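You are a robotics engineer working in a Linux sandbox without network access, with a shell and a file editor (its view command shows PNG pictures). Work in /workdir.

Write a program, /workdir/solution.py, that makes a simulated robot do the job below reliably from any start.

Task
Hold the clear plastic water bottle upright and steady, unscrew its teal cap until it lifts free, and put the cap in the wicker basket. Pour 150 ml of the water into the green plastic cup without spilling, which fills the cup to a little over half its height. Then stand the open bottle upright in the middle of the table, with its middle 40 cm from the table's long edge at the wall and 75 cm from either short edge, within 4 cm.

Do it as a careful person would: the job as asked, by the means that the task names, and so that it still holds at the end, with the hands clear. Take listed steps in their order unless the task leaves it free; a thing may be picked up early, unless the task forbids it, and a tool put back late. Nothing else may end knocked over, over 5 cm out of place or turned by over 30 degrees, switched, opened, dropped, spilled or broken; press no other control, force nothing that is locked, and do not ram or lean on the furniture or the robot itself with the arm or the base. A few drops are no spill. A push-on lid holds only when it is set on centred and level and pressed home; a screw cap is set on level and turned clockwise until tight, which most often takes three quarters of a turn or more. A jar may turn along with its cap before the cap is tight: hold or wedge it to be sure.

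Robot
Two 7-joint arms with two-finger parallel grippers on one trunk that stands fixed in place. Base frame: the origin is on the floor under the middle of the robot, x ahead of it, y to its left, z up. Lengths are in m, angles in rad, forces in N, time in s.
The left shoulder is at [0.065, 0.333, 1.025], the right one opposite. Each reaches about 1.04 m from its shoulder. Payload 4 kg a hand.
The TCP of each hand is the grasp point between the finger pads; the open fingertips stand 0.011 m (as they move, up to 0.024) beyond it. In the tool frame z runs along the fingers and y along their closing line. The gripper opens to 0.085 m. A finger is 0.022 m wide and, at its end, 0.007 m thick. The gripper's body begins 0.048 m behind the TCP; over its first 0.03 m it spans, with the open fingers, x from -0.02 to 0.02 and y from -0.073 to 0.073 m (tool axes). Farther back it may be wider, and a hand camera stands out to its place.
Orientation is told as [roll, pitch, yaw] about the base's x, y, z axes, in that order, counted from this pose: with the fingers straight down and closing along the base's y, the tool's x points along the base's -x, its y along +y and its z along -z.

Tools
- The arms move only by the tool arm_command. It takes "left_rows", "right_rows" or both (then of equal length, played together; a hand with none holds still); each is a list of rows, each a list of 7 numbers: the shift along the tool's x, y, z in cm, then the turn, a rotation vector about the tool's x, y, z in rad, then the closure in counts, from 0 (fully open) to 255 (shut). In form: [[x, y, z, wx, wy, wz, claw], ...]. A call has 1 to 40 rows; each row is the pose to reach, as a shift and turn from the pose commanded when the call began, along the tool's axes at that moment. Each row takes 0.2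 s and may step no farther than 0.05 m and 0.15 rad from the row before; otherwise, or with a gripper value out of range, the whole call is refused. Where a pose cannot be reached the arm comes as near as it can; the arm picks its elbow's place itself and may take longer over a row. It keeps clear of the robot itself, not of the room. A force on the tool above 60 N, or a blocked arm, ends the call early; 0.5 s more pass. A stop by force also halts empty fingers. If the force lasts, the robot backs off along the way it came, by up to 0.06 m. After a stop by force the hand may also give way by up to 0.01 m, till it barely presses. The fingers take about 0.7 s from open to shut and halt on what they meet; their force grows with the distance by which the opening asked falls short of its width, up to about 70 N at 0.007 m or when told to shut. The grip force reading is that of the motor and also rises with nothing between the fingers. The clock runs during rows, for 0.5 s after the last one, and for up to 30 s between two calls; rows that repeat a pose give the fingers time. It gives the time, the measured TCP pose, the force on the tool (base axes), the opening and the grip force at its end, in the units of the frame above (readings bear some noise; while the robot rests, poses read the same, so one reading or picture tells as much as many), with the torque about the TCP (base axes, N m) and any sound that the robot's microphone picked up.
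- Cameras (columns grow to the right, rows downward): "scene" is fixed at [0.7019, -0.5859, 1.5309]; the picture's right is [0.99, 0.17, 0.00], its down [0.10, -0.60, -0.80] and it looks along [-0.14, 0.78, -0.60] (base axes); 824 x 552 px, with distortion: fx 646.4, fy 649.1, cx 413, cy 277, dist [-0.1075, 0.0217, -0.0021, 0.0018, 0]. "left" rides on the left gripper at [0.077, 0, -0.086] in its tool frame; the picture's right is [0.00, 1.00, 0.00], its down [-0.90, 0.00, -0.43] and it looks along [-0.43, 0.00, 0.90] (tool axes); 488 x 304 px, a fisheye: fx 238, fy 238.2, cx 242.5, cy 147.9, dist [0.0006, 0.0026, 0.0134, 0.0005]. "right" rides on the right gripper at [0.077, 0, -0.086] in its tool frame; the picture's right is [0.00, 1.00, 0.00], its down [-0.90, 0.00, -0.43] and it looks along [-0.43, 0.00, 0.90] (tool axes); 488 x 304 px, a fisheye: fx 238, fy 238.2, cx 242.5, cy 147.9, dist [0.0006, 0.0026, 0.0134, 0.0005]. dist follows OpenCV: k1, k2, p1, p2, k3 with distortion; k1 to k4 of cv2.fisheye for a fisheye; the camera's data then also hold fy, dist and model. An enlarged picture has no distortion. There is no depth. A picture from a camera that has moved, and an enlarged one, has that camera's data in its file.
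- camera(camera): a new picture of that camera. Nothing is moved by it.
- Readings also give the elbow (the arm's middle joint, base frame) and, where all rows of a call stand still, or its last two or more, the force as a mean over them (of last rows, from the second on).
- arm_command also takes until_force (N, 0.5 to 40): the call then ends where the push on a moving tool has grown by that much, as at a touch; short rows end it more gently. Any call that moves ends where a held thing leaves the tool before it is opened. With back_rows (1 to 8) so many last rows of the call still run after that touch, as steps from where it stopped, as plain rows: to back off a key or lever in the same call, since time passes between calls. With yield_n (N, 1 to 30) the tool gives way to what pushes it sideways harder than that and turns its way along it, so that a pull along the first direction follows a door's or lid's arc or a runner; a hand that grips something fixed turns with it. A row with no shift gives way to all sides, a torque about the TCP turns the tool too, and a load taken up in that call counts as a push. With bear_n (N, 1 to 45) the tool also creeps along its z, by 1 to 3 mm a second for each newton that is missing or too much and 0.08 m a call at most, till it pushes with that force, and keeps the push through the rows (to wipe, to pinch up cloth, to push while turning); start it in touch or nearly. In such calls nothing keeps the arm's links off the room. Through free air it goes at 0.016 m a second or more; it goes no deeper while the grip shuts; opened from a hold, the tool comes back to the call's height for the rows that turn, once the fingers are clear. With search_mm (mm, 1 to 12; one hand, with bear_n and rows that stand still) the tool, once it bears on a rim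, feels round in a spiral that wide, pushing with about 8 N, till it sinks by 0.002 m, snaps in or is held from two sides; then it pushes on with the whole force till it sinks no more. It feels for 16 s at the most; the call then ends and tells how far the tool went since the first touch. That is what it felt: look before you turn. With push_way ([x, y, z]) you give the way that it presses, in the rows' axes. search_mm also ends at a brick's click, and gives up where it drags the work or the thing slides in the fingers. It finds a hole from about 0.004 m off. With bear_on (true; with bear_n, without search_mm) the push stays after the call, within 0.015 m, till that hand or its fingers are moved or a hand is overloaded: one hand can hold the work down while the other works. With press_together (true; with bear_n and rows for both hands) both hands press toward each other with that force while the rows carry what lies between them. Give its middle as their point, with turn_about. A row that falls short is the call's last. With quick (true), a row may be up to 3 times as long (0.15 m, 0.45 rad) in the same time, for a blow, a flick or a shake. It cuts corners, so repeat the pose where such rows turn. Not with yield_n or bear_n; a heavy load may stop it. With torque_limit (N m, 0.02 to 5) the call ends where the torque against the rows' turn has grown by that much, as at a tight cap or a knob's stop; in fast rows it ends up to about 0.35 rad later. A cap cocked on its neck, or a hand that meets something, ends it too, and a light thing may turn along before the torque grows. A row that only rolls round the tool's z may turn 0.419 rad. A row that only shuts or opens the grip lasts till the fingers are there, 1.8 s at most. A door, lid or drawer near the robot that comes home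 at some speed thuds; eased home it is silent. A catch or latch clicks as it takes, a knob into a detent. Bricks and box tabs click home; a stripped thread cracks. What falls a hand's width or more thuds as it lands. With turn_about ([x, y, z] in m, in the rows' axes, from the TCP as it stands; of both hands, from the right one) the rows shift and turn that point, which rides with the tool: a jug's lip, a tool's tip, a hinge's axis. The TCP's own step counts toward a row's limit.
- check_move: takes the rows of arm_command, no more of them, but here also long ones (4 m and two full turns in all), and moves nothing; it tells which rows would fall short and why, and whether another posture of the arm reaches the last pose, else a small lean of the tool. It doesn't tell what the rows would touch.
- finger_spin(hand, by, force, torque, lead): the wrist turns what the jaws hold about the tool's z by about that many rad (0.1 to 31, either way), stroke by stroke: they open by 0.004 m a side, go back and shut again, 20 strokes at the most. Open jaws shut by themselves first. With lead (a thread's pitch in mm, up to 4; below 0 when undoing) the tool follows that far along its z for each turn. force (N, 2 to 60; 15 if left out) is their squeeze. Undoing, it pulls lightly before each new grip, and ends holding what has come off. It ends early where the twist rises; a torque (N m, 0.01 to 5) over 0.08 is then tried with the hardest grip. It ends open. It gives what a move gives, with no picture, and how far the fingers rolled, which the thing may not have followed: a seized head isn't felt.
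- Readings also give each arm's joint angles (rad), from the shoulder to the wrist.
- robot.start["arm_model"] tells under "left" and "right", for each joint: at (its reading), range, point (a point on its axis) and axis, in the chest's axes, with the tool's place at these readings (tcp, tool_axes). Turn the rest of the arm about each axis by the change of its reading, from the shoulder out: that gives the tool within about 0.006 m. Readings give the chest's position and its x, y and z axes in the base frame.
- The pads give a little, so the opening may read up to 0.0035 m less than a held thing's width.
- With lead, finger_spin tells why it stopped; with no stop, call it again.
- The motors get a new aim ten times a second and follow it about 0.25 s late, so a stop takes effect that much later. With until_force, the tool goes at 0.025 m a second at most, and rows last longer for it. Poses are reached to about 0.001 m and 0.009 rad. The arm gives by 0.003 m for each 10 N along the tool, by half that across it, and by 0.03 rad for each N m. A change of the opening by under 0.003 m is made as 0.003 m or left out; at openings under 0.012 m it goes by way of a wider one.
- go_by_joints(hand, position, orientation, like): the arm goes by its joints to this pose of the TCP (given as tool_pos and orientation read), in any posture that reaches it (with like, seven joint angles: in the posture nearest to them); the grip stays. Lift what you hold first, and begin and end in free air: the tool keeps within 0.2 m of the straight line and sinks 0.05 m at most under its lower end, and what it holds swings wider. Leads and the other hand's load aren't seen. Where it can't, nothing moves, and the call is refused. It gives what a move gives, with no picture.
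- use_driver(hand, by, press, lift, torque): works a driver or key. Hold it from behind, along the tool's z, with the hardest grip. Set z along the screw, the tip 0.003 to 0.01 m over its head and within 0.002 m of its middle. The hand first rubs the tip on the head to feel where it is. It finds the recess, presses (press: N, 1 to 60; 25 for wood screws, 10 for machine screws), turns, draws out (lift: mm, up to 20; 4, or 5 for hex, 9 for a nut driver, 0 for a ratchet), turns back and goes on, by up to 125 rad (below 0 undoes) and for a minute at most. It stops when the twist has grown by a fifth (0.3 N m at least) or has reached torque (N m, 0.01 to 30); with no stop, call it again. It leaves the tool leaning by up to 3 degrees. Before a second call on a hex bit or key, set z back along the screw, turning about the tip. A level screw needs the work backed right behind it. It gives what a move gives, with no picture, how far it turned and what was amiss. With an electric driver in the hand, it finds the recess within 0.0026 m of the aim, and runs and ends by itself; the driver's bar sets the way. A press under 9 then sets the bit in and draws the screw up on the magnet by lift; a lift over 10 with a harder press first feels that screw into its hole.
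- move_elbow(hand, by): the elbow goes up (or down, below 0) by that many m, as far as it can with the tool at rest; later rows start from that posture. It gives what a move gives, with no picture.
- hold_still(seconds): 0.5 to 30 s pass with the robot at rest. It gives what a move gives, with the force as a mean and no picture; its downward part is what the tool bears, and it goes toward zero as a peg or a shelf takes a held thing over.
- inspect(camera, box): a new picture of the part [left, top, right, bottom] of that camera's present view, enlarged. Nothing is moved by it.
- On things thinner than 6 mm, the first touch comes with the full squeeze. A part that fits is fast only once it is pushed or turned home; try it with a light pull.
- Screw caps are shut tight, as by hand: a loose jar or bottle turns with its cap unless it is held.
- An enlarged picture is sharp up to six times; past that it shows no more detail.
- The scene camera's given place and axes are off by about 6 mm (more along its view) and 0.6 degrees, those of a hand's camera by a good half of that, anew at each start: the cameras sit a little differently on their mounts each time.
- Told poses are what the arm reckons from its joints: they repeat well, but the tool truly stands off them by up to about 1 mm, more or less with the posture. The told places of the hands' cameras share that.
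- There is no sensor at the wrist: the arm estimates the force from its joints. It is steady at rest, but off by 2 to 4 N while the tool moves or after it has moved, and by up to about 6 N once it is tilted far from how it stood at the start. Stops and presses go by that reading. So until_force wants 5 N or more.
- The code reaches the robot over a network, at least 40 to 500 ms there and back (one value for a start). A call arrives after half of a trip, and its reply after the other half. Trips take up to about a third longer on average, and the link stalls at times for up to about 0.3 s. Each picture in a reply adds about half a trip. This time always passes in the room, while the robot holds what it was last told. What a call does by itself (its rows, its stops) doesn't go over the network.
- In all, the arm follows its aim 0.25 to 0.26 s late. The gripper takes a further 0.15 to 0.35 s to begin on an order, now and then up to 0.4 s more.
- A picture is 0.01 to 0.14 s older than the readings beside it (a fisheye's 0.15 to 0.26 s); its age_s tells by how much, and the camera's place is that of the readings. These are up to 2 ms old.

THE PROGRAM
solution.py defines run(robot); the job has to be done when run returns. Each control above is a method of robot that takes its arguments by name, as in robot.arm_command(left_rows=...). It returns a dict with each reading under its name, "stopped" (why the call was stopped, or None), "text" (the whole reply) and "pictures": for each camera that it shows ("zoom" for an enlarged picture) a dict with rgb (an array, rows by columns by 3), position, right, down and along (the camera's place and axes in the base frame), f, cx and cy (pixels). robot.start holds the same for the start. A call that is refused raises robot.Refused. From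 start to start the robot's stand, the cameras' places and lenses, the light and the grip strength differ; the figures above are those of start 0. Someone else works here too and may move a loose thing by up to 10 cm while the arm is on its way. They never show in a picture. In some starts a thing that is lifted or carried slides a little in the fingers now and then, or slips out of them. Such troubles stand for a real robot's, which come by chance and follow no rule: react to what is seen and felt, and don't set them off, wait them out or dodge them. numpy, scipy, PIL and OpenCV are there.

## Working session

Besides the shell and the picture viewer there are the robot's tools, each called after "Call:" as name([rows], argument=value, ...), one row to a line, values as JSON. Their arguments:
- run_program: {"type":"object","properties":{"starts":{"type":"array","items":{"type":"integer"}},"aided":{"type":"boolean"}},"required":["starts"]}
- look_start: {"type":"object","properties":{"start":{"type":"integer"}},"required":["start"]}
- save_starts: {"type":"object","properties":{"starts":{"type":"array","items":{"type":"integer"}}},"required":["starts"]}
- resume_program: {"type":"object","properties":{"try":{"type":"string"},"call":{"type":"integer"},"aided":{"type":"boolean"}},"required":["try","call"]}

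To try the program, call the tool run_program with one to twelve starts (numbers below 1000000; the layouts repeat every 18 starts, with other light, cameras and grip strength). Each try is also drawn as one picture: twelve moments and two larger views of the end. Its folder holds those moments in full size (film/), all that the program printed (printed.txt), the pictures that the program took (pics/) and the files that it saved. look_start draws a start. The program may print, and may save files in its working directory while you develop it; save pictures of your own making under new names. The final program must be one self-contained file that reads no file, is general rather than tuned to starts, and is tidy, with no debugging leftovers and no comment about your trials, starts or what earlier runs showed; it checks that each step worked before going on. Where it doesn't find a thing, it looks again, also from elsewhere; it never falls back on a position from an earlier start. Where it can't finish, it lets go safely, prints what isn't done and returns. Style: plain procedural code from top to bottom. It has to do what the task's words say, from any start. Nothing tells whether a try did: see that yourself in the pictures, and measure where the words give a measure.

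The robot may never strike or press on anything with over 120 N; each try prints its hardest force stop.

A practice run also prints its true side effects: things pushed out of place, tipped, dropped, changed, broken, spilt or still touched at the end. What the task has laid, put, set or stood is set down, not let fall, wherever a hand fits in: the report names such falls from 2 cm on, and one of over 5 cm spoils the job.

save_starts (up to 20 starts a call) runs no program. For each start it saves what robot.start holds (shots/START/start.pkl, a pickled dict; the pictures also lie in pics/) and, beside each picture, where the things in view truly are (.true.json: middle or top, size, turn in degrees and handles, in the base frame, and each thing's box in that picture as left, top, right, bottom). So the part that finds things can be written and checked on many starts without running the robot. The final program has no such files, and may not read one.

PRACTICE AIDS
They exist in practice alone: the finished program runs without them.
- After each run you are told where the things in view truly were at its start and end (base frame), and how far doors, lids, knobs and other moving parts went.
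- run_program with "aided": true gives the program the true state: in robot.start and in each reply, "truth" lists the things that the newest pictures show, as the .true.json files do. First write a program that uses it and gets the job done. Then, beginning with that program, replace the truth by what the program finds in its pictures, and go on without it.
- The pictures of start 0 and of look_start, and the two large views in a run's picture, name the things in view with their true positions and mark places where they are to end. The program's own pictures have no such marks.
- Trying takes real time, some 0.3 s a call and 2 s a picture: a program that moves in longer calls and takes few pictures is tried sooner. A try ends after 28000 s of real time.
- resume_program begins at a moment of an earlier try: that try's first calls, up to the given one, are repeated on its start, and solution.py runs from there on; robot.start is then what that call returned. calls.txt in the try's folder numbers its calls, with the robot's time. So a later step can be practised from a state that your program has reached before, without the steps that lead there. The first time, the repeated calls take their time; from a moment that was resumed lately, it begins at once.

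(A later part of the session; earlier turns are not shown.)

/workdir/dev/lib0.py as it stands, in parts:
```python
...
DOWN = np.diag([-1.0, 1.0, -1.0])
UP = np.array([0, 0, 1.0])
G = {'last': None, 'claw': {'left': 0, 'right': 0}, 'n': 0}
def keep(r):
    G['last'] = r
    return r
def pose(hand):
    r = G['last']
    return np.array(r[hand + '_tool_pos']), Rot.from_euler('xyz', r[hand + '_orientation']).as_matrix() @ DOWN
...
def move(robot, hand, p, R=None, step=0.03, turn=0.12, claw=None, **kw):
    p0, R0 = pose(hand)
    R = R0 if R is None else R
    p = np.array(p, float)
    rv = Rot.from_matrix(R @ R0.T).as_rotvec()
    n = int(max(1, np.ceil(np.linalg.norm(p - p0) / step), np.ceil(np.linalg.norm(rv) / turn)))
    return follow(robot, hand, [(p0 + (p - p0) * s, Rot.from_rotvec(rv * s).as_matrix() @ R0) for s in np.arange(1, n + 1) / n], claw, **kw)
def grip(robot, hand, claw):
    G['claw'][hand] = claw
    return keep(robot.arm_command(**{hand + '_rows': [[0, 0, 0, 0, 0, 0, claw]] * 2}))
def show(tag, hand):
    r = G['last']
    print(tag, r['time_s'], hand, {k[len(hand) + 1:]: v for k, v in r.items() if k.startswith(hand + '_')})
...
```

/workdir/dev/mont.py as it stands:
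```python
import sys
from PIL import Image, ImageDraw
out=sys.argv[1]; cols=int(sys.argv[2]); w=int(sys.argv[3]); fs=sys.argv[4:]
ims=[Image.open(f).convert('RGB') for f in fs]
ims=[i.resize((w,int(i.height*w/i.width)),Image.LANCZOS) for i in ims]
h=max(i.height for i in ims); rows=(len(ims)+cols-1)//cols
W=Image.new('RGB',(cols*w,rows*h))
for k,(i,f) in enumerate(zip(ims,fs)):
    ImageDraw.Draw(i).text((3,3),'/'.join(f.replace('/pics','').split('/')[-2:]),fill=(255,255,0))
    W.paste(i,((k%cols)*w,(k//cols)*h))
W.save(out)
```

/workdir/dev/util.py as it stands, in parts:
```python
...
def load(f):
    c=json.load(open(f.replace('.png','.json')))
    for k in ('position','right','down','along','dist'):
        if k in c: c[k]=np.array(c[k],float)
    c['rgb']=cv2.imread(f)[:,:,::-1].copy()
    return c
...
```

View /tmp/m.png

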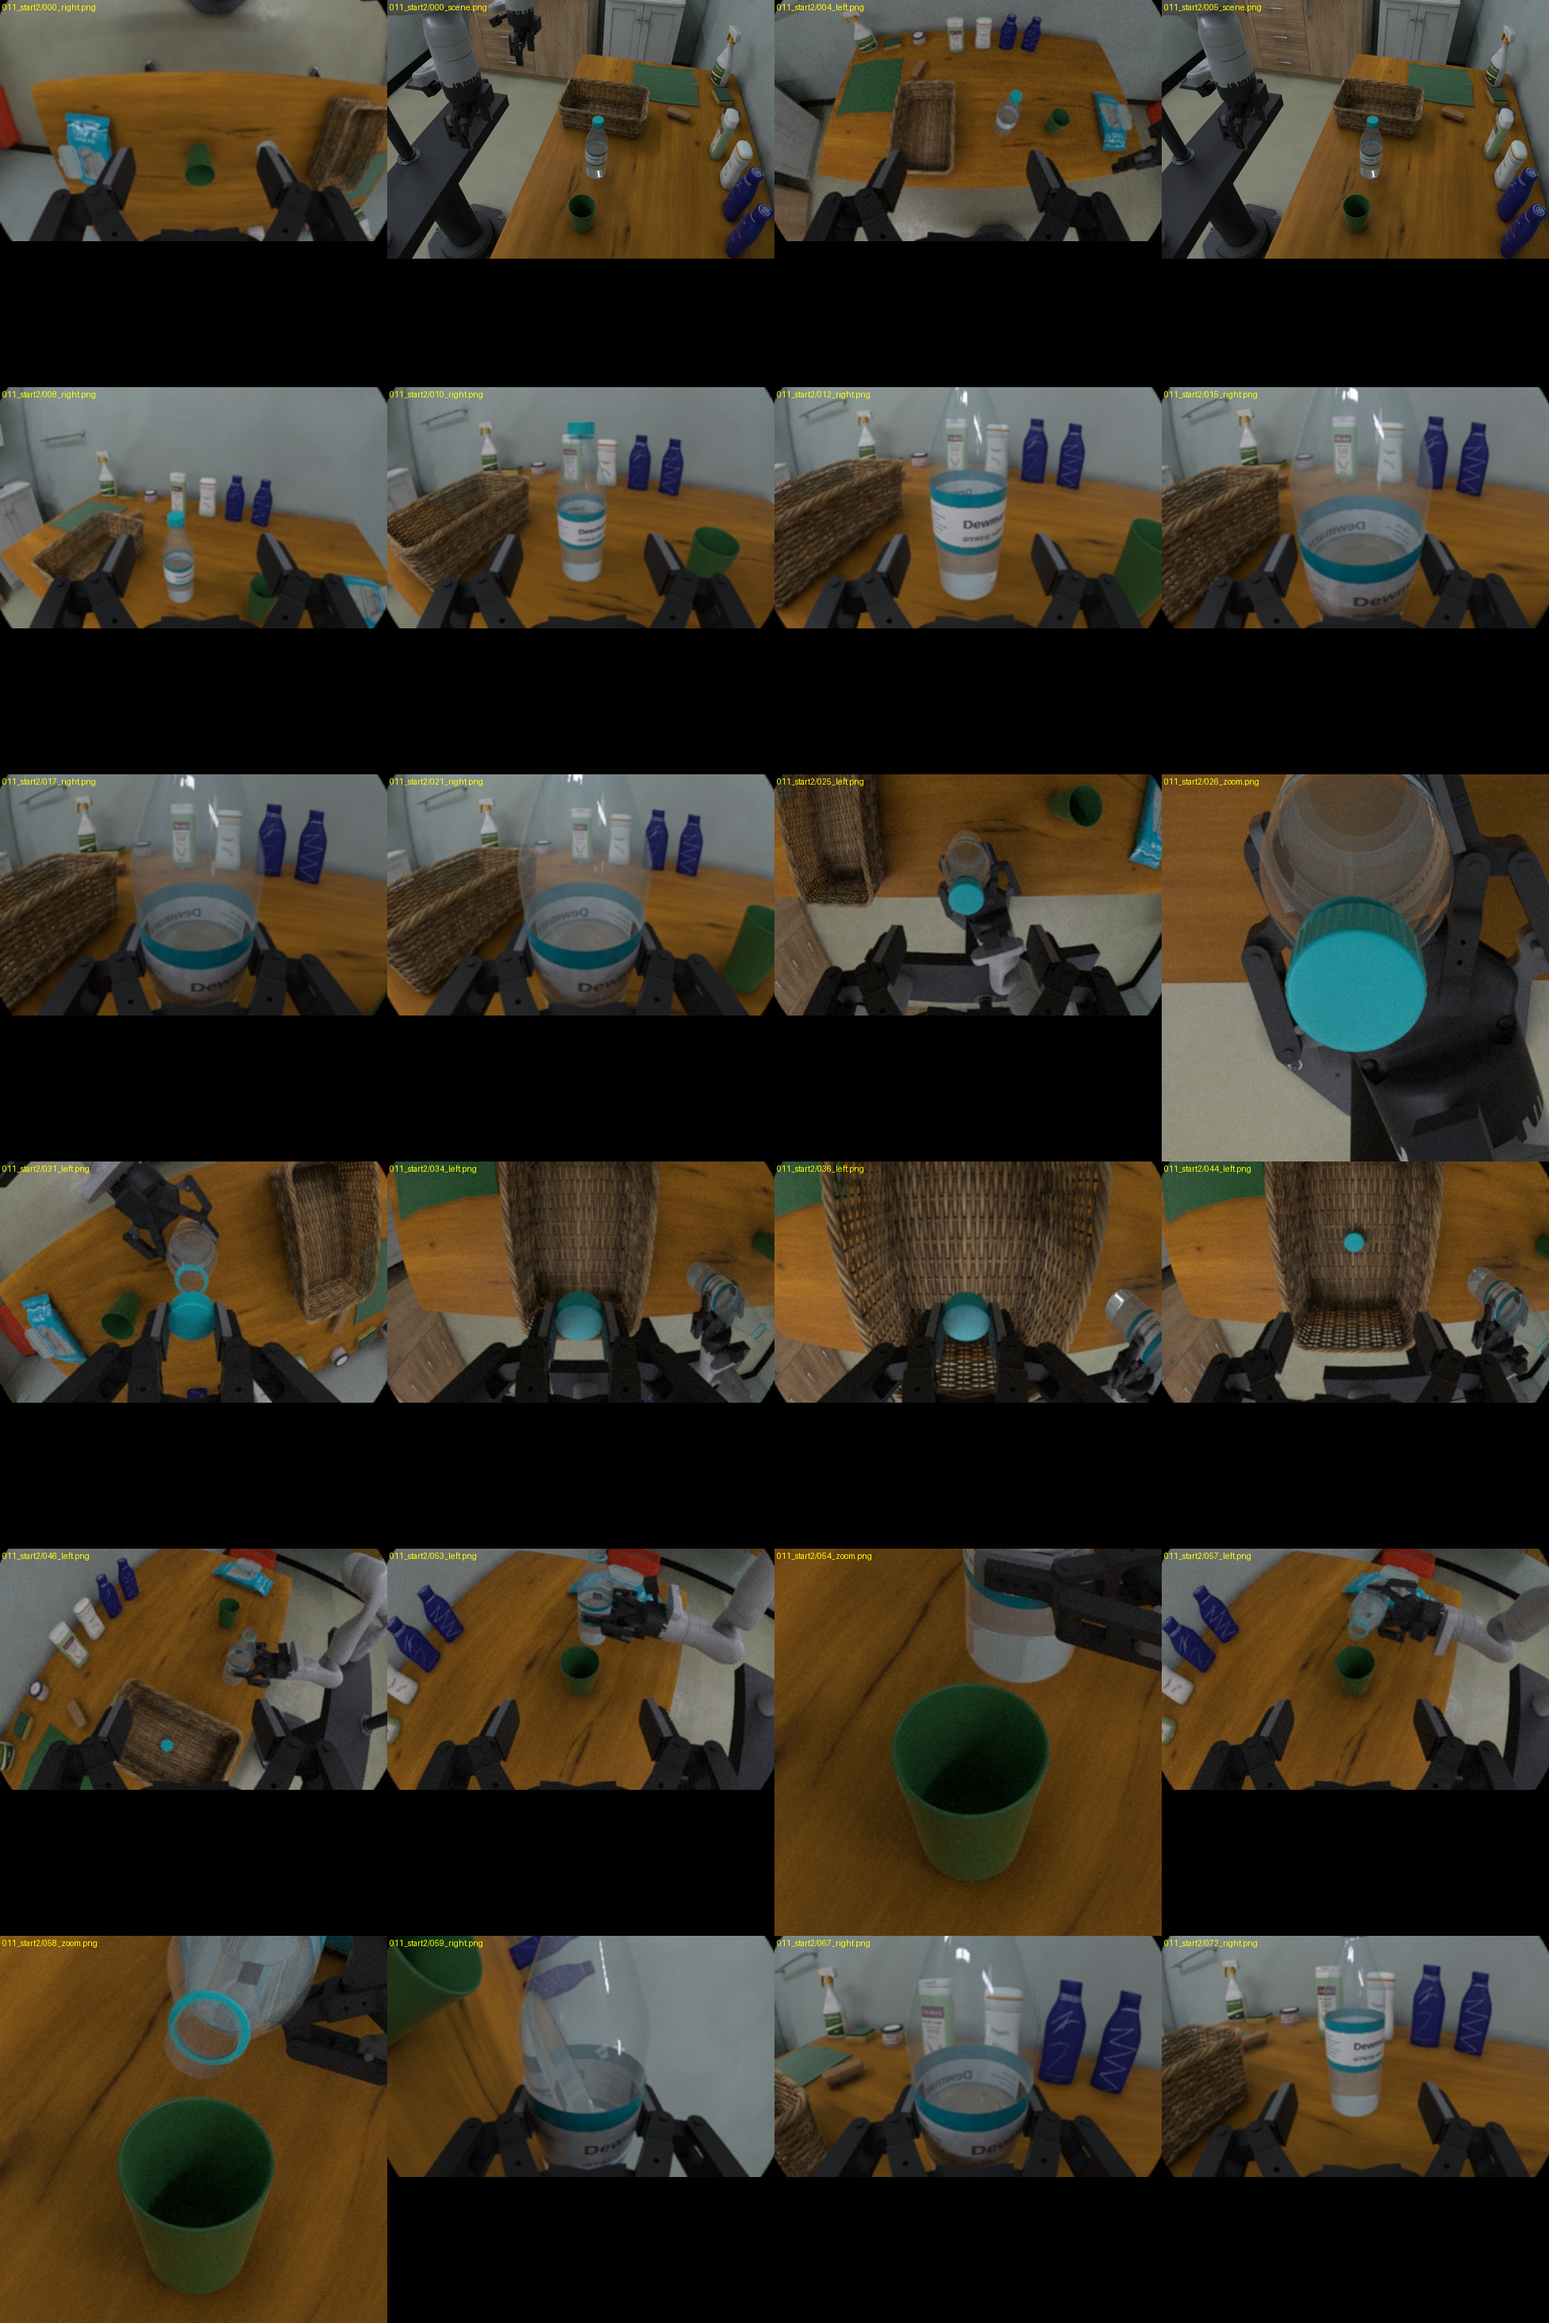

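```bash
cd /workdir; for r in 003 004 005 006; do echo == $r; cut -c1-330 runs/${r}_start0/printed.txt | head -40; done; python3 -c "
import pickle
S=pickle.load(open('shots/0/start.pkl','rb'));print(S['arm_model']['left']['range'],S['arm_model']['right']['range'])"
```

```text
== 003
left away 1.6 left {'tool_pos': [0.3602, 0.3002, 1.2001], 'orientation': [-0.002, 0.002, 0.0], 'ft_force': [3.1, 0.2, 2.2], 'moment': [0.03, 0.2, -0.07], 'gripper_width': 0.0851, 'gripper_force': 0.1, 'joint angles': [0.841, -0.044, 0.714, 1.398, 0.026, 1.777, 3.018], 'elbow': [0.0559, 0.3451, 1.4451]}
time_s: 11.5
left_tool_pos: [0.3601, 0.3002, 1.2001]
left_orientation: [0.0, 0.0, 0.0]
left_ft_force: [2.8, 0.9, 1.8]
left_moment: [-0.1, 0.26, 0.07]
left_gripper_width: 0.0851
left_gripper_force: 0.1
left_joint angles: [0.843, -0.044, 0.712, 1.4, 0.03, 1.775, 3.018]
left_elbow: [0.0559, 0.3451, 1.4451]
right_tool_pos: [0.5245, 0.052, 1.0401]
right_orientation: [0.742, 1.567, -1.958]
right_ft_force: [0.3, 3.6, -1.6]
right_moment: [0.49, -0.12, -0.93]
right_gripper_width: 0.0851
right_gripper_force: 0.0
right_joint angles: [0.733, 0.705, -0.265, 2.307, -0.489, -1.518, 0.223]
right_elbow: [0.265, -0.153, 1.346]
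chest position: [0.0001, 0.0, 1.0247]
chest axes: [[1.0, 0.0, 0.0], [0.0, 1.0, 0.0], [0.0, 0.0, 1.0]]
(array([0.5245, 0.052 , 1.0401]), array([[ 0.0014,  0.4274,  0.9041],
       [ 0.0035, -0.9041,  0.4274],
       [ 1.    ,  0.0026, -0.0028]])) [[ 0.      0.4226  0.9063]
 [ 0.     -0.9063  0.4226]
 [ 1.      0.      0.    ]]
pre 14.0 right {'tool_pos': [0.5528, 0.0656, 0.8899], 'orientation': [-2.506, 1.564, 1.068], 'ft_force': [0.8, 2.1, -0.7], 'moment': [0.42, 0.0, -0.54], 'gripper_width': 0.0851, 'gripper_force': 0.0, 'joint angles': [0.761, 1.159, -0.171, 2.131, -0.4, -1.772, 0.084], 'elbow': [0.3429, -0.068, 1.194]}
[0.67 0.12 0.79]
at 17.5 right {'tool_pos': [0.6702, 0.1193, 0.8892], 'orientation': [0.78, 1.571, -1.93], 'ft_force': [-0.1, 1.7, -0.6], 'moment': [0.31, -0.02, -0.64], 'gripper_width': 0.0851, 'gripper_force': 0.0, 'joint angles': [0.684, 1.162, -0.127, 1.745, -0.309, -1.379, 0.183], 'elbow': [0.363, -0.09, 1.192]}
grip 45 19.3 right {'tool_pos': [0.6702, 0.1198, 0.8899], 'orientation': [0.551, 1.571, -2.157], 'ft_force': [0.3, 3.4, -0.8], 'mean force': [0.41, 3.1, -0.73], 'moment': [0.35, -0.06, -0.82], 'gripper_width': 0.0703, 'gripper_force': 0.1, 'joint angles': [0.684, 1.161, -0.127, 1.745, -0.307, -1.377, 0.183], 'elbow': [0.3621, -0
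grip 55 20.9 right {'tool_pos': [0.6703, 0.1198, 0.8899], 'orientation': [0.567, 1.571, -2.143], 'ft_force': [0.3, 3.4, -0.9], 'mean force': [0.35, 3.4, -0.88], 'moment': [0.35, -0.07, -0.84], 'gripper_width': 0.0673, 'gripper_force': 0.1, 'joint angles': [0.684, 1.161, -0.127, 1.745, -0.307, -1.377, 0.183], 'elbow': [0.3621, -0
grip 65 22.0 right {'tool_pos': [0.6701, 0.1197, 0.89], 'orientation': [0.433, 1.571, -2.276], 'ft_force': [-0.1, 2.8, -0.9], 'mean force': [0.22, 3.21, -0.91], 'moment': [0.37, -0.09, -0.8], 'gripper_width': 0.0647, 'gripper_force': 9.0, 'joint angles': [0.684, 1.161, -0.127, 1.745, -0.307, -1.379, 0.183], 'elbow': [0.3619, -0.
grip 75 24.1 right {'tool_pos': [0.67, 0.1196, 0.89], 'orientation': [0.709, 1.571, -1.989], 'ft_force': [-0.4, 3.0, -2.1], 'mean force': [-0.18, 2.97, -1.52], 'moment': [0.43, -0.27, -0.76], 'gripper_width': 0.0627, 'gripper_force': 22.6, 'joint angles': [0.681, 1.161, -0.126, 1.749, -0.293, -1.379, 0.178], 'elbow': [0.3629, -0
grip 90 26.5 right {'tool_pos': [0.6703, 0.1201, 0.8901], 'orientation': [2.85, 1.571, 0.145], 'ft_force': [0.8, 2.4, -2.8], 'mean force': [-0.38, 2.52, -2.48], 'moment': [0.54, -0.43, -0.63], 'gripper_width': 0.0581, 'gripper_force': 24.1, 'joint angles': [0.682, 1.162, -0.126, 1.745, -0.298, -1.379, 0.18], 'elbow': [0.3628, -0
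[{'name': 'water bottle', 'centre': [0.672, 0.121, 0.907], 'size': [0.068, 0.068, 0.233], 'yaw': -89.0, 'tilt': 0, 'foot_top_z': [0.79, 1.023]}, {'name': 'plastic cup', 'centre': [0.67, -0.08, 0.84], 'size': [0.074, 0.072, 0.1], 'yaw': -90.0, 'tilt': 0, 'foot_top_z': [0.79, 0.89]}, {'name': 'wooden table', 'top': [0.85, 0.15, 0.
on table 30.8 right {'tool_pos': [0.6703, 0.1201, 0.8901], 'orientation': [2.915, 1.571, 0.208], 'ft_force': [0.7, 2.6, -2.8], 'mean force': [0.74, 2.57, -2.78], 'moment': [0.54, -0.43, -0.63], 'gripper_width': 0.0581, 'gripper_force': 24.7, 'joint angles': [0.682, 1.162, -0.126, 1.745, -0.3, -1.379, 0.18], 'elbow': [0.3628, -0.
lift 32.1 right {'tool_pos': [0.6699, 0.1196, 0.8987], 'orientation': [0.557, 1.569, -2.149], 'ft_force': [2.0, 3.5, -6.0], 'moment': [0.55, -0.38, -0.74], 'gripper_width': 0.0581, 'gripper_force': 24.6, 'joint angles': [0.681, 1.14, -0.127, 1.758, -0.304, -1.365, 0.185], 'elbow': [0.36, -0.0941, 1.202]}
lifted 35.8 right {'tool_pos': [0.6699, 0.1199, 0.8995], 'orientation': [0.656, 1.571, -2.049], 'ft_force': [1.9, 3.6, -6.1], 'mean force': [1.93, 3.56, -6.1], 'moment': [0.55, -0.4, -0.75], 'gripper_width': 0.0581, 'gripper_force': 25.2, 'joint angles': [0.681, 1.138, -0.127, 1.758, -0.304, -1.365, 0.185], 'elbow': [0.36, -0.09
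lifted 39.5 right {'tool_pos': [0.6699, 0.1199, 0.8995], 'orientation': [0.647, 1.571, -2.058], 'ft_force': [1.9, 3.6, -6.1], 'mean force': [1.93, 3.57, -6.11], 'moment': [0.55, -0.4, -0.75], 'gripper_width': 0.0581, 'gripper_force': 24.5, 'joint angles': [0.681, 1.138, -0.127, 1.758, -0.304, -1.365, 0.185], 'elbow': [0.36, -0.0
lifted 43.2 right {'tool_pos': [0.6699, 0.1199, 0.8995], 'orientation': [0.653, 1.571, -2.053], 'ft_force': [2.0, 3.6, -6.1], 'mean force': [1.94, 3.59, -6.12], 'moment': [0.55, -0.4, -0.75], 'gripper_width': 0.0581, 'gripper_force': 24.8, 'joint angles': [0.681, 1.138, -0.127, 1.758, -0.304, -1.365, 0.185], 'elbow': [0.36, -0.0
moved 44.9 right {'tool_pos': [0.5999, 0.1204, 0.9005], 'orientation': [0.667, 1.571, -2.038], 'ft_force': [1.0, 2.2, -4.0], 'moment': [0.5, 0.01, -0.71], 'gripper_width': 0.0581, 'gripper_force': 24.5, 'joint angles': [0.766, 1.121, -0.168, 1.918, -0.4, -1.529, 0.183], 'elbow': [0.3359, -0.072, 1.2091]}
== 004
60 0.066 3.5
    0.066 4.1 ['time_s: 24.7']
66 0.0644 10.8
    0.0644 10.3 ['time_s: 30.4']
69 0.0644 12.1
    0.0644 12.2 ['time_s: 36.3']
72 0.0634 18.8
    0.0634 19.3 ['time_s: 43.0']
75 0.0627 24.7
    0.0627 25.0 ['time_s: 49.4']
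== 005
75 0.0627 24.6 ['time_s: 22.9']
    0.0627 24.5 ['time_s: 24.6']
77 0.0627 24.8 ['time_s: 28.5']
    0.0627 25.3 ['time_s: 30.2']
79 0.0617 26.3 ['time_s: 34.1']
    0.0617 26.4 ['time_s: 35.8']
81 0.0607 27.3 ['time_s: 39.4']
    0.0607 27.2 ['time_s: 41.0']
83 0.0607 26.2 ['time_s: 44.8']
    0.0607 26.2 ['time_s: 46.5']
85 0.0601 28.8 ['time_s: 49.8']
    0.0601 28.7 ['time_s: 51.5']
75 0.0611 6.2 ['time_s: 55.3', 'heard: crack', 'stopped in row 2 (right hand): the held thing left the tool; the commanded pose is now the measured one']
    0.0611 5.3 ['time_s: 57.0']
66 0.0634 0.0 ['time_s: 60.0']
    0.0634 0.1 ['time_s: 61.7']
== 006
grip 21.2 right {'tool_pos': [0.67, 0.1199, 0.8901], 'orientation': [1.17, 1.57, -1.541], 'ft_force': [0.0, 1.7, -1.7], 'mean force': [0.14, 2.09, -1.57], 'moment': [0.46, -0.2, -0.6], 'gripper_width': 0.0637, 'gripper_force': 18.7, 'joint angles': [0.684, 1.162, -0.127, 1.745, -0.309, -1.379, 0.183], 'elbow': [0.362, -0.09, 1.1
lift 22.3 right {'tool_pos': [0.6703, 0.1204, 0.8935], 'orientation': [0.647, 1.571, -2.052], 'ft_force': [0.8, 3.5, -5.7], 'moment': [0.46, -0.26, -0.86], 'gripper_width': 0.0637, 'gripper_force': 18.5, 'joint angles': [0.681, 1.152, -0.126, 1.751, -0.297, -1.37, 0.182], 'elbow': [0.362, -0.093, 1.197]}
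moved 24.0 right {'tool_pos': [0.6002, 0.1201, 0.8969], 'orientation': [0.389, 1.569, -2.321], 'ft_force': [-0.4, 3.4, -4.4], 'moment': [0.5, -0.04, -0.91], 'gripper_width': 0.0637, 'gripper_force': 18.4, 'joint angles': [0.766, 1.129, -0.171, 1.913, -0.405, -1.531, 0.185], 'elbow': [0.3371, -0.0701, 1.206]}
down 25.1 right {'tool_pos': [0.6, 0.12, 0.8901], 'orientation': [0.567, 1.571, -2.133], 'ft_force': [-0.3, 2.9, -2.3], 'moment': [0.5, -0.09, -0.64], 'gripper_width': 0.0637, 'gripper_force': 18.2, 'joint angles': [0.764, 1.147, -0.164, 1.911, -0.387, -1.543, 0.173], 'elbow': [0.3402, -0.069, 1.1989]}
{'name': 'water bottle', 'centre': [0.601, 0.12, 0.907], 'size': [0.068, 0.068, 0.233], 'yaw': -89.0, 'tilt': 0, 'foot_top_z': [0.79, 1.023]}
above 28.3 left {'tool_pos': [0.6008, 0.1197, 1.0899], 'orientation': [0.002, 0.003, 0.0], 'ft_force': [0.5, -1.5, 1.0], 'moment': [0.33, 0.05, -0.12], 'gripper_width': 0.0851, 'gripper_force': 0.1, 'joint angles': [0.553, 0.719, 0.536, 0.716, -0.349, 1.773, 2.936], 'elbow': [0.3008, 0.188, 1.3391]}
at cap 30.2 left {'tool_pos': [0.6007, 0.1193, 1.0336], 'orientation': [0.0, 0.002, -0.002], 'ft_force': [-1.1, -1.4, 2.9], 'moment': [0.3, -0.6, 0.12], 'gripper_width': 0.0525, 'gripper_force': 0.0, 'joint angles': [0.599, 0.712, 0.548, 0.923, -0.347, 1.585, 2.972], 'elbow': [0.293, 0.1791, 1.3409]}
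9, 1.1989]
chest position: [0.0001, 0.0, 1.0247]
chest axes: [[1.0, 0.0, 0.0], [0.0, 1.0, 0.0], [0.0, 0.0, 1.0]]
fingers rolled: -5.411
strokes: 2
stopped: it has come off its thread and is still held
spun 43.0 right {'tool_pos': [0.5999, 0.1198, 0.8898], 'orientation': [0.269, 1.569, -2.431], 'ft_force': [-0.7, 1.1, -1.0], 'moment': [0.47, 0.08, -0.62], 'gripper_width': 0.0624, 'gripper_force': 12.5, 'joint angles': [0.764, 1.145, -0.164, 1.911, -0.387, -1.541, 0.173], 'elbow': [0.3402, -0.069, 1.1989]}
spun 43.0 left {'tool_pos': [0.599, 0.1178, 1.0421], 'orientation': [0.004, -0.005, -0.874], 'ft_force': [1.9, -0.4, 1.9], 'moment': [0.22, -0.01, -0.07], 'gripper_width': 0.0323, 'gripper_force': 69.3, 'joint angles': [0.829, 0.887, 1.321, 0.929, -0.883, 1.791, -2.175], 'elbow': [0.291, 0.094, 1.2858]}
{'name': 'water bottle', 'centre': [0.599, 0.119, 0.907], 'size': [0.068, 0.068, 0.233], 'yaw': -79.0, 'tilt': 0, 'foot_top_z': [0.79, 1.023]}
lifted 45.0 left {'tool_pos': [0.5987, 0.1178, 1.0823], 'orientation': [0.004, -0.005, -0.874], 'ft_force': [2.1, -0.6, 1.0], 'moment': [0.17, 0.16, -0.12], 'gripper_width': 0.0323, 'gripper_force': 69.3, 'joint angles': [0.773, 0.855, 1.302, 0.789, -0.878, 1.89, -2.234], 'elbow': [0.297, 0.1118, 1.2958]}
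over basket 48.0 left {'tool_pos': [0.6496, 0.3996, 1.04], 'orientation': [0.002, -0.004, 0.002], 'ft_force': [-1.1, -3.1, 2.8], 'moment': [0.42, -0.4, 0.07], 'gripper_width': 0.032, 'gripper_force': 69.6, 'joint angles': [0.3, 0.934, 1.365, 0.848, -0.956, 1.84, -2.574], 'elbow': [0.3898, 0.239, 1.2701]}
_force: 12.3
right_joint angles: [0.764, 1.145, -0.164, 1.911, -0.387, -1.541, 0.173]
right_elbow: [0.3402, -0.069, 1.1989]
left joints allow a turn about the tool's z of: [5.934, -0.524]
chest position: [0.0001, -0.0001, 1.0247]
chest axes: [[1.0, 0.0, 0.0], [0.0, 1.0, 0.0001], [0.0, -0.0001, 1.0]]
[[-3.05433, 3.05433], [-2.19911, 2.19911], [-3.05433, 3.05433], [0.03491, 2.53073], [-3.05433, 3.05433], [-2.04204, 2.04204], [-3.05433, 3.05433]] [[-3.05433, 3.05433], [-2.19911, 2.19911], [-3.05433, 3.05433], [0.03491, 2.53073], [-3.05433, 3.05433], [-2.04204, 2.04204], [-3.05433, 3.05433]]
```

```bash
cd /workdir; cat runs/011_start1/calls.txt | cut -c1-150 | head -40; for s in 2 3; do grep -E "^(above|spun|gripped|hover|\[')" runs/011_start$s/printed.txt | cut -c1-400; done
```

```text
1 3.1 s arm_command
2 6.4 s arm_command
3 6.6 s camera
4 6.9 s camera
5 17.3 s go_by_joints
6 17.5 s camera
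7 19.7 s arm_command
8 19.9 s camera
9 21.6 s arm_command
10 21.8 s camera
11 23.6 s arm_command
12 23.8 s camera
13 25.4 s arm_command
14 25.6 s camera
15 27.0 s arm_command
16 28.5 s arm_command
17 28.7 s camera
18 31.1 s arm_command
19 34.3 s arm_command
20 34.7 s camera
21 35.0 s inspect
22 37.1 s arm_command
23 58.3 s finger_spin
24 59.8 s arm_command
25 60.0 s camera
26 65.0 s arm_command
27 65.2 s camera
28 67.0 s arm_command
29 67.2 s camera
30 68.7 s arm_command
31 71.6 s arm_command
32 73.3 s arm_command
33 75.5 s arm_command
34 77.2 s arm_command
35 77.4 s camera
36 80.8 s arm_command
37 81.0 s camera
38 83.2 s arm_command
39 87.1 s arm_command
40 88.9 s arm_command
gripped    t=24.0 B=[0.67  0.071 0.906] tilt=0 inR=[16. -0.  0.] cap inL=[-88. 129. 387.] C=[0.67, -0.13] K=[0.65, 0.35, 0.845] gR=0.0629,18.8 gL=0.0853 []
above 32.7 left {'tool_pos': [0.5711, 0.0716, 1.0898], 'orientation': [0.002, 0.0, 3.14], 'ft_force': [-1.5, 0.1, 0.5], 'moment': [0.03, -0.24, 0.1], 'gripper_width': 0.0853, 'gripper_force': 0.1, 'joint angles': [-2.382, -0.794, -2.094, 0.74, -0.702, 1.852, -0.106], 'elbow': [0.2701, 0.1101, 1.316]}
hover      t=32.7 B=[0.571 0.071 0.907] tilt=0 inR=[17. -0.  1.] cap inL=[-0.  0. 71.] C=[0.67, -0.13] K=[0.65, 0.35, 0.845] gR=0.0629,18.1 gL=0.0853 []
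['fingers rolled: -5.934', 'strokes: 3', 'stopped: it has come off its thread and is still held']
spun       t=61.0 B=[0.57  0.071 0.907] tilt=0 inR=[17. -0. -0.] cap inL=[-1.  0. 18.] C=[0.67, -0.13] K=[0.65, 0.35, 0.845] gR=0.062,14.4 gL=0.0325 []
spun 61.0 left {'tool_pos': [0.57, 0.0708, 1.0446], 'orientation': [0.002, 0.002, -0.351], 'ft_force': [-2.8, 1.1, 1.9], 'moment': [-0.06, -0.38, -0.11], 'gripper_width': 0.0325, 'gripper_force': 77.9, 'joint angles': [-2.25, -1.009, -1.518, 0.894, -1.138, 1.95, -2.69], 'elbow': [0.277, 0.0429, 1.2439]}
gripped    t=26.3 B=[0.671 0.12  0.906] tilt=0 inR=[16.  1.  1.] cap inL=[-87.  79. 388.] C=[0.67, -0.08] K=[0.65, 0.4, 0.845] gR=0.0628,15.2 gL=0.0852 []
above 35.1 left {'tool_pos': [0.5664, 0.1188, 1.0906], 'orientation': [-0.003, 0.0, -3.14], 'ft_force': [-1.0, 2.2, 2.2], 'moment': [-0.46, -0.25, -0.07], 'gripper_width': 0.0852, 'gripper_force': 0.4, 'joint angles': [0.18, 0.642, -0.51, 0.876, 0.3, 1.682, -0.569], 'elbow': [0.3069, 0.291, 1.3638]}
hover      t=35.1 B=[0.569 0.119 0.907] tilt=1 inR=[ 8.  1. -1.] cap inL=[ 1.  0. 72.] C=[0.67, -0.08] K=[0.65, 0.4, 0.845] gR=0.0624,8.8 gL=0.0852 []
['fingers rolled: -5.585', 'strokes: 3', 'stopped: it has come off its thread and is still held']
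spun       t=64.1 B=[0.569 0.119 0.907] tilt=0 inR=[ 8.  1. -1.] cap inL=[ 1.  0. 17.] C=[0.67, -0.08] K=[0.65, 0.4, 0.845] gR=0.0624,15.2 gL=0.0324 []
spun 64.1 left {'tool_pos': [0.5689, 0.1191, 1.0437], 'orientation': [0.007, -0.013, -0.693], 'ft_force': [0.8, 2.0, 0.3], 'moment': [-0.5, -0.05, -0.14], 'gripper_width': 0.0324, 'gripper_force': 60.9, 'joint angles': [0.496, 0.586, 0.206, 1.059, -0.11, 1.492, -2.766], 'elbow': [0.2681, 0.2229, 1.374]}
```

```bash
cd /workdir/dev; cat > e9.py <<'EOF'
T = {}
def note(r, tag):
    for t in r.get('truth', []):
        if t['name'] in ('water bottle', 'plastic cup', 'wicker basket') or (t['name'] == 'bottle cap' and abs(t['size'][0] - 0.033) < 0.002 and abs(t['size'][2] - 0.016) < 0.002):
            T[t['name']] = t
    L = G['last']
    b = T['water bottle']; c = T['bottle cap']
    print(f"{tag:8s} t={L['time_s']} B={b['centre']} tilt={b['tilt']} yaw={b['yaw']} cap={c['centre']} yaw={c['yaw']} gR={L['right_gripper_width']},{L['right_gripper_force']} gL={L['left_gripper_width']},{L['left_gripper_force']} FL={L['left_ft_force']} ML={L['left_moment']} FR={L['right_ft_force']} MR={L['right_moment'][2]} j7={L['left_joint angles'][6]}", [l for l in r['text'].split('\n') if l.startswith('heard')])
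def run(robot):
    r = keep(robot.hold_still(seconds=0.5)); note(robot.camera(camera='scene'), 'start')
    B, Rg = pose('right')
    for n in (66, 76):
        note(grip(robot, 'right', n), f'grip{n}')
    S = np.array([0.58, B[1], 0.79])
    move(robot, 'right', B + UP * 0.012, Rg, step=0.005)
    move(robot, 'right', S + UP * 0.112, Rg, step=0.015)
    note(move(robot, 'right', S + UP * 0.096, Rg, step=0.003, until_force=5), 'down')
    S[:2] = T['bottle cap']['centre'][:2]
    keep(robot.go_by_joints(hand='left', position=[0.45, 0.2, 1.2], orientation=[0, 0, 0], like=[0.55, 0.5, 0.54, 1.0, -0.3, 1.7, 2.9])); show('up', 'left')
    move(robot, 'left', S + UP * 0.30, DOWN); show('above', 'left')
    move(robot, 'left', S + UP * 0.245, DOWN, step=0.01, claw=100)
    note(grip(robot, 'left', 255), 'shut')
    p0, R0 = pose('left')
    a = 0
    for da in [0.03] * 10 + [0.1] * 4 + [0.4] * 12:
        a += da
        r = move(robot, 'left', p0 + UP * 0.003 * a / 6.283, Rot.from_rotvec(UP * a).as_matrix() @ R0, turn=0.14)
        note(r, f'{a:.2f}')
    note(move(robot, 'left', pose('left')[0] + UP * 0.01, step=0.002, until_force=6), 'pull')
EOF
cat lib0.py e9.py > ../solution.py
```

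```text
(no output)
```

Call:
resume_program(try="011_start1", call=12, aided=true)

```text
start 1: the program ran to its end; ended at 80 s after 38 calls; force stops 0; side effects: water bottle is still touched; water bottle/cap is still touched; picture: runs/012_start1/film.png
truly, at the start (base frame, m): water bottle middle [0.62, 0.07, 0.906], turned -90.0 degrees; plastic cup middle [0.62, -0.13, 0.84], turned -90.0 degrees; wooden table top [0.8, 0.1, 0.79], turned -90.0 degrees; bottle cap middle [0.62, 0.07, 1.018], turned -90.0 degrees; wicker basket middle [0.6, 0.35, 0.845], turned 0.0 degrees
truly, at the end (base frame, m): water bottle middle [0.58, 0.071, 0.907], turned -84.0 degrees; plastic cup middle [0.62, -0.13, 0.84], turned -90.0 degrees; wooden table top [0.8, 0.1, 0.79], turned -90.0 degrees; bottle cap middle [0.579, 0.072, 1.025], turned -136.0 degrees; wicker basket middle [0.6, 0.35, 0.845], turned 0.0 degrees
.7, 5.1, 1.1] MR=0.09 j7=1.813 []
1.50     t=65.0 B=[0.581, 0.07, 0.907] tilt=0 yaw=-84.0 cap=[0.581, 0.07, 1.019] yaw=-3.0 gR=0.0614,15.8 gL=0.0326,58.0 FL=[-1.5, 2.3, 5.1] ML=[0.01, -0.25, -0.24] FR=[3.5, 1.9, 2.0] MR=0.34 j7=1.443 []
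1.90     t=66.3 B=[0.581, 0.07, 0.907] tilt=0 yaw=-84.0 cap=[0.581, 0.07, 1.02] yaw=20.0 gR=0.0614,16.1 gL=0.0326,58.6 FL=[-1.7, 1.6, 5.6] ML=[-0.02, 0.13, -0.12] FR=[3.3, 2.2, 1.2] MR=0.3 j7=1.066 []
2.30     t=67.6 B=[0.581, 0.07, 0.907] tilt=0 yaw=-84.0 cap=[0.581, 0.07, 1.02] yaw=43.0 gR=0.0614,15.9 gL=0.0326,58.7 FL=[-1.1, 2.4, 6.0] ML=[-0.09, 0.29, -0.21] FR=[3.3, 2.1, 0.4] MR=0.27 j7=0.703 []
2.70     t=68.9 B=[0.581, 0.07, 0.907] tilt=0 yaw=-84.0 cap=[0.581, 0.07, 1.02] yaw=66.0 gR=0.0614,16.0 gL=0.0326,58.5 FL=[-2.4, 0.6, 7.1] ML=[-0.21, 0.13, -0.12] FR=[3.5, 1.4, 2.3] MR=0.27 j7=0.316 []
3.10     t=70.2 B=[0.581, 0.07, 0.907] tilt=0 yaw=-84.0 cap=[0.581, 0.069, 1.021] yaw=88.0 gR=0.0614,16.2 gL=0.0329,58.7 FL=[-2.8, 1.1, 6.5] ML=[-0.68, 0.17, -0.11] FR=[4.1, 0.8, 2.4] MR=0.29 j7=-0.038 []
3.50     t=71.6 B=[0.582, 0.07, 0.907] tilt=0 yaw=-84.0 cap=[0.582, 0.069, 1.021] yaw=110.0 gR=0.0614,15.8 gL=0.0329,59.1 FL=[-1.9, 0.7, 5.4] ML=[-0.99, -0.04, -0.11] FR=[5.3, 2.7, 1.3] MR=0.01 j7=-0.415 []
3.90     t=72.9 B=[0.581, 0.071, 0.907] tilt=0 yaw=-84.0 cap=[0.582, 0.07, 1.021] yaw=133.0 gR=0.0614,16.0 gL=0.0329,59.1 FL=[-0.7, -2.0, 7.5] ML=[-0.72, -0.54, -0.13] FR=[4.3, 3.1, 1.1] MR=0.04 j7=-0.791 []
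4.30     t=74.2 B=[0.582, 0.071, 0.907] tilt=0 yaw=-84.0 cap=[0.583, 0.071, 1.021] yaw=156.0 gR=0.0614,15.4 gL=0.0329,59.3 FL=[1.2, -0.5, 6.2] ML=[-0.84, -0.74, -0.21] FR=[5.1, 4.2, 0.2] MR=0.09 j7=-1.173 []
4.70     t=75.5 B=[0.581, 0.071, 0.907] tilt=0 yaw=-84.0 cap=[0.582, 0.072, 1.022] yaw=179.0 gR=0.0614,15.7 gL=0.0329,58.7 FL=[1.0, -2.2, 7.6] ML=[-0.39, -0.88, -0.09] FR=[3.8, 5.6, 3.3] MR=-0.01 j7=-1.562 []
5.10     t=76.9 B=[0.58, 0.071, 0.907] tilt=0 yaw=-84.0 cap=[0.58, 0.072, 1.022] yaw=-158.0 gR=0.0614,16.0 gL=0.0329,58.5 FL=[3.5, -1.6, 11.3] ML=[-0.19, -0.26, -0.17] FR=[1.5, 4.5, -0.9] MR=0.23 j7=-1.963 []
5.50     t=78.2 B=[0.58, 0.071, 0.907] tilt=0 yaw=-84.0 cap=[0.58, 0.071, 1.022] yaw=-136.0 gR=0.0614,15.9 gL=0.0329,58.8 FL=[1.8, -0.5, 9.2] ML=[-0.26, -0.24, -0.21] FR=[2.0, 3.6, 3.3] MR=0.4 j7=-2.347 []
pull     t=80.1 B=[0.58, 0.071, 0.907] tilt=0 yaw=-84.0 cap=[0.579, 0.072, 1.025] yaw=-136.0 gR=0.0614,16.4 gL=0.0329,59.0 FL=[2.0, 1.5, -2.3] ML=[-0.34, 0.08, -0.14] FR=[1.6, 3.5, 1.2] MR=0.26 j7=-2.36 []
```

```bash
cd /workdir; cut -c1-260 runs/012_start1/printed.txt | head -22
```

```text
start    t=25.1 B=[0.62, 0.07, 0.906] tilt=0 yaw=-90.0 cap=[0.62, 0.07, 1.018] yaw=-90.0 gR=0.0851,0.1 gL=0.0851,0.1 FL=[0.3, 0.3, -3.1] ML=[0.0, -0.63, -0.22] FR=[4.3, 3.7, 1.5] MR=0.11 j7=-0.075 []
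grip66   t=27.0 B=[0.62, 0.07, 0.907] tilt=0 yaw=-90.0 cap=[0.62, 0.07, 1.019] yaw=-90.0 gR=0.0644,6.7 gL=0.0851,0.0 FL=[0.2, 0.1, -3.2] ML=[0.02, -0.64, -0.2] FR=[3.6, 3.3, 1.1] MR=0.02 j7=-0.075 []
grip76   t=28.8 B=[0.62, 0.07, 0.906] tilt=0 yaw=-89.0 cap=[0.62, 0.07, 1.018] yaw=-89.0 gR=0.0625,18.7 gL=0.0851,0.0 FL=[0.1, 0.2, -3.2] ML=[0.01, -0.65, -0.21] FR=[4.1, 1.7, 0.8] MR=0.33 j7=-0.075 []
STOPPED stopped in row 6 (right hand): the force on the tool changed by as much as was asked; the commanded pose now lies on the row's line, as far along as the tool got
down     t=33.6 B=[0.581, 0.07, 0.906] tilt=0 yaw=-89.0 cap=[0.581, 0.071, 1.018] yaw=-89.0 gR=0.0625,19.0 gL=0.0851,0.2 FL=[0.1, 0.3, -2.9] ML=[0.0, -0.63, -0.25] FR=[3.4, 2.9, 1.7] MR=0.28 j7=-0.075 []
up 43.1 left {'tool_pos': [0.4497, 0.2, 1.1996], 'orientation': [-0.004, 0.003, 0.0], 'ft_force': [2.1, 1.2, 0.3], 'moment': [-0.22, 0.13, -0.16], 'gripper_width': 0.0851, 'gripper_force': 0.0, 'joint angles': [0.627, 0.262, 0.468, 1.079, -0.126, 1.829, 2.937]
above 45.5 left {'tool_pos': [0.5816, 0.0711, 1.0898], 'orientation': [0.005, 0.002, 0.002], 'ft_force': [1.1, 1.9, -0.8], 'moment': [-0.37, 0.12, -0.18], 'gripper_width': 0.0851, 'gripper_force': 0.0, 'joint angles': [0.606, 0.719, 0.428, 0.695, -0.278, 1.772
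shut     t=49.6 B=[0.581, 0.07, 0.907] tilt=0 yaw=-89.0 cap=[0.581, 0.071, 1.018] yaw=-89.0 gR=0.0625,19.2 gL=0.0326,58.2 FL=[0.9, -0.1, 2.4] ML=[-0.23, 0.12, -0.07] FR=[1.8, 1.3, 2.2] MR=0.28 j7=2.827 []
0.03     t=50.5 B=[0.581, 0.071, 0.907] tilt=0 yaw=-88.0 cap=[0.581, 0.071, 1.019] yaw=-88.0 gR=0.0625,19.2 gL=0.0326,58.4 FL=[1.2, 0.3, 1.1] ML=[-0.17, 0.04, -0.41] FR=[3.6, 2.5, 3.8] MR=0.53 j7=2.81 []
0.06     t=51.4 B=[0.581, 0.071, 0.907] tilt=0 yaw=-86.0 cap=[0.581, 0.071, 1.018] yaw=-86.0 gR=0.0622,17.5 gL=0.0326,58.0 FL=[-0.5, 1.5, 1.2] ML=[-0.4, -0.09, -0.62] FR=[4.7, 1.4, 3.3] MR=0.86 j7=2.775 []
0.09     t=52.3 B=[0.581, 0.071, 0.907] tilt=0 yaw=-84.0 cap=[0.581, 0.071, 1.019] yaw=-84.0 gR=0.0614,15.8 gL=0.0326,58.2 FL=[0.4, 0.2, 1.8] ML=[-0.11, -0.12, -0.62] FR=[3.5, 1.4, 3.6] MR=0.88 j7=2.744 []
0.12     t=53.2 B=[0.581, 0.071, 0.907] tilt=0 yaw=-83.0 cap=[0.581, 0.071, 1.019] yaw=-82.0 gR=0.0614,15.5 gL=0.0326,58.6 FL=[1.1, 2.4, 0.5] ML=[-0.19, 0.06, -0.88] FR=[3.9, 2.9, 1.8] MR=0.9 j7=2.721 []
0.15     t=54.1 B=[0.581, 0.07, 0.907] tilt=0 yaw=-83.0 cap=[0.581, 0.07, 1.019] yaw=-80.0 gR=0.0614,15.6 gL=0.0326,58.5 FL=[-0.6, 2.6, 1.3] ML=[-0.13, -0.18, -0.86] FR=[3.5, 2.1, 1.9] MR=0.97 j7=2.681 []
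0.18     t=55.0 B=[0.581, 0.071, 0.907] tilt=0 yaw=-83.0 cap=[0.58, 0.07, 1.019] yaw=-79.0 gR=0.0614,15.4 gL=0.0326,58.4 FL=[0.2, 4.2, 1.1] ML=[-0.19, -0.13, -0.85] FR=[3.4, 2.6, 3.3] MR=0.89 j7=2.672 []
0.21     t=55.9 B=[0.581, 0.071, 0.907] tilt=0 yaw=-83.0 cap=[0.581, 0.071, 1.019] yaw=-76.0 gR=0.0614,15.9 gL=0.0326,58.1 FL=[0.0, 2.9, 1.2] ML=[-0.03, -0.06, -0.93] FR=[2.3, 3.8, 1.5] MR=0.71 j7=2.632 []
0.24     t=56.9 B=[0.581, 0.071, 0.907] tilt=0 yaw=-83.0 cap=[0.581, 0.071, 1.019] yaw=-75.0 gR=0.0614,15.7 gL=0.0326,58.2 FL=[1.5, 1.8, 1.2] ML=[-0.22, 0.02, -0.83] FR=[2.0, 2.7, 2.3] MR=0.83 j7=2.609 []
0.27     t=57.9 B=[0.581, 0.071, 0.907] tilt=0 yaw=-83.0 cap=[0.581, 0.07, 1.019] yaw=-73.0 gR=0.0614,15.4 gL=0.0326,58.5 FL=[1.0, 2.5, 2.7] ML=[-0.15, -0.03, -0.72] FR=[1.5, 2.4, 1.1] MR=0.79 j7=2.578 []
0.30     t=58.8 B=[0.581, 0.071, 0.906] tilt=0 yaw=-83.0 cap=[0.581, 0.071, 1.019] yaw=-72.0 gR=0.0614,15.5 gL=0.0326,58.3 FL=[1.7, 2.3, 2.4] ML=[-0.02, 0.12, -0.77] FR=[1.7, 2.5, 1.0] MR=0.75 j7=2.557 []
0.40     t=59.7 B=[0.581, 0.071, 0.906] tilt=0 yaw=-83.0 cap=[0.581, 0.071, 1.019] yaw=-65.0 gR=0.0614,16.0 gL=0.0326,58.2 FL=[0.4, 1.2, 4.3] ML=[0.05, -0.06, -0.52] FR=[2.0, 4.3, 1.6] MR=0.44 j7=2.45 []
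0.50     t=60.6 B=[0.581, 0.071, 0.907] tilt=0 yaw=-83.0 cap=[0.581, 0.071, 1.019] yaw=-60.0 gR=0.0614,16.0 gL=0.0326,58.1 FL=[-1.2, 2.3, 2.9] ML=[0.25, -0.2, -0.3] FR=[1.5, 4.2, 1.5] MR=0.27 j7=2.361 []
0.60     t=61.5 B=[0.581, 0.071, 0.907] tilt=0 yaw=-84.0 cap=[0.581, 0.07, 1.019] yaw=-54.0 gR=0.0614,16.3 gL=0.0326,58.6 FL=[-0.5, 1.5, 2.1] ML=[-0.05, -0.22, -0.1] FR=[0.6, 4.0, 2.1] MR=0.03 j7=2.264 []
0.70     t=62.4 B=[0.581, 0.071, 0.906] tilt=0 yaw=-84.0 cap=[0.581, 0.071, 1.019] yaw=-49.0 gR=0.0614,15.3 gL=0.0326,57.8 FL=[0.0, 2.2, 5.0] ML=[0.12, -0.07, -0.18] FR=[0.6, 4.4, 1.0] MR=0.01 j7=2.178 []
```

```bash
cd /workdir; cat dev/bot.py | head -30; ls shots/0 shots/0/pics; python3 -c "
import json;print([ (t['name'],t.get('centre',t.get('top')),t.get('size')) for t in json.load(open('shots/0/pics/000_scene.true.json'))])" | cut -c1-2500; python3 dev/mont.py /tmp/m.png 4 488 $(for s in 4 5 6 7 8 9 10 11 12 13 14 15 16 17 18 19; do echo shots/$s/pics/000_right.png; done)
```

```text
import numpy as np
PZ=np.array([0.001,0.006,0.155,0.17,0.19,0.21,0.216,0.233]); PR=np.array([0.029,0.0335,0.0335,0.0295,0.0225,0.0145,0.0115,0.0115])
def held(th,head=0):
    z=np.linspace(PZ[0],PZ[-1],800); r=np.interp(z,PZ,PR)
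    # u: across the axis, upward side positive; height = z cos + u sin
    lip=PZ[-1]*np.cos(th)-PR[-1]*np.sin(th)+head
    u=np.clip((lip-z*np.cos(th))/np.sin(th)/r,-1,1)
    return np.trapezoid(r*r*(np.arcsin(u)+u*np.sqrt(1-u*u)+np.pi/2),z)*1e6
if __name__=='__main__':
    for d in list(range(50,76,5))+list(range(76,96,1)): print(d, round(held(np.radians(d))), end=' | ')
shots/0:
pics
start.pkl

shots/0/pics:
000_left.json
000_left.png
000_left.true.json
000_right.json
000_right.png
000_right.true.json
000_scene.json
000_scene.png
000_scene.true.jsonTraceback (most recent call last):
  File "<string>", line 2, in <module>
    import json;print([ (t['name'],t.get('centre',t.get('top')),t.get('size')) for t in json.load(open('shots/0/pics/000_scene.true.json'))])
                         ~^^^^^^^^
TypeError: string indices must be integers, not 'str'
```

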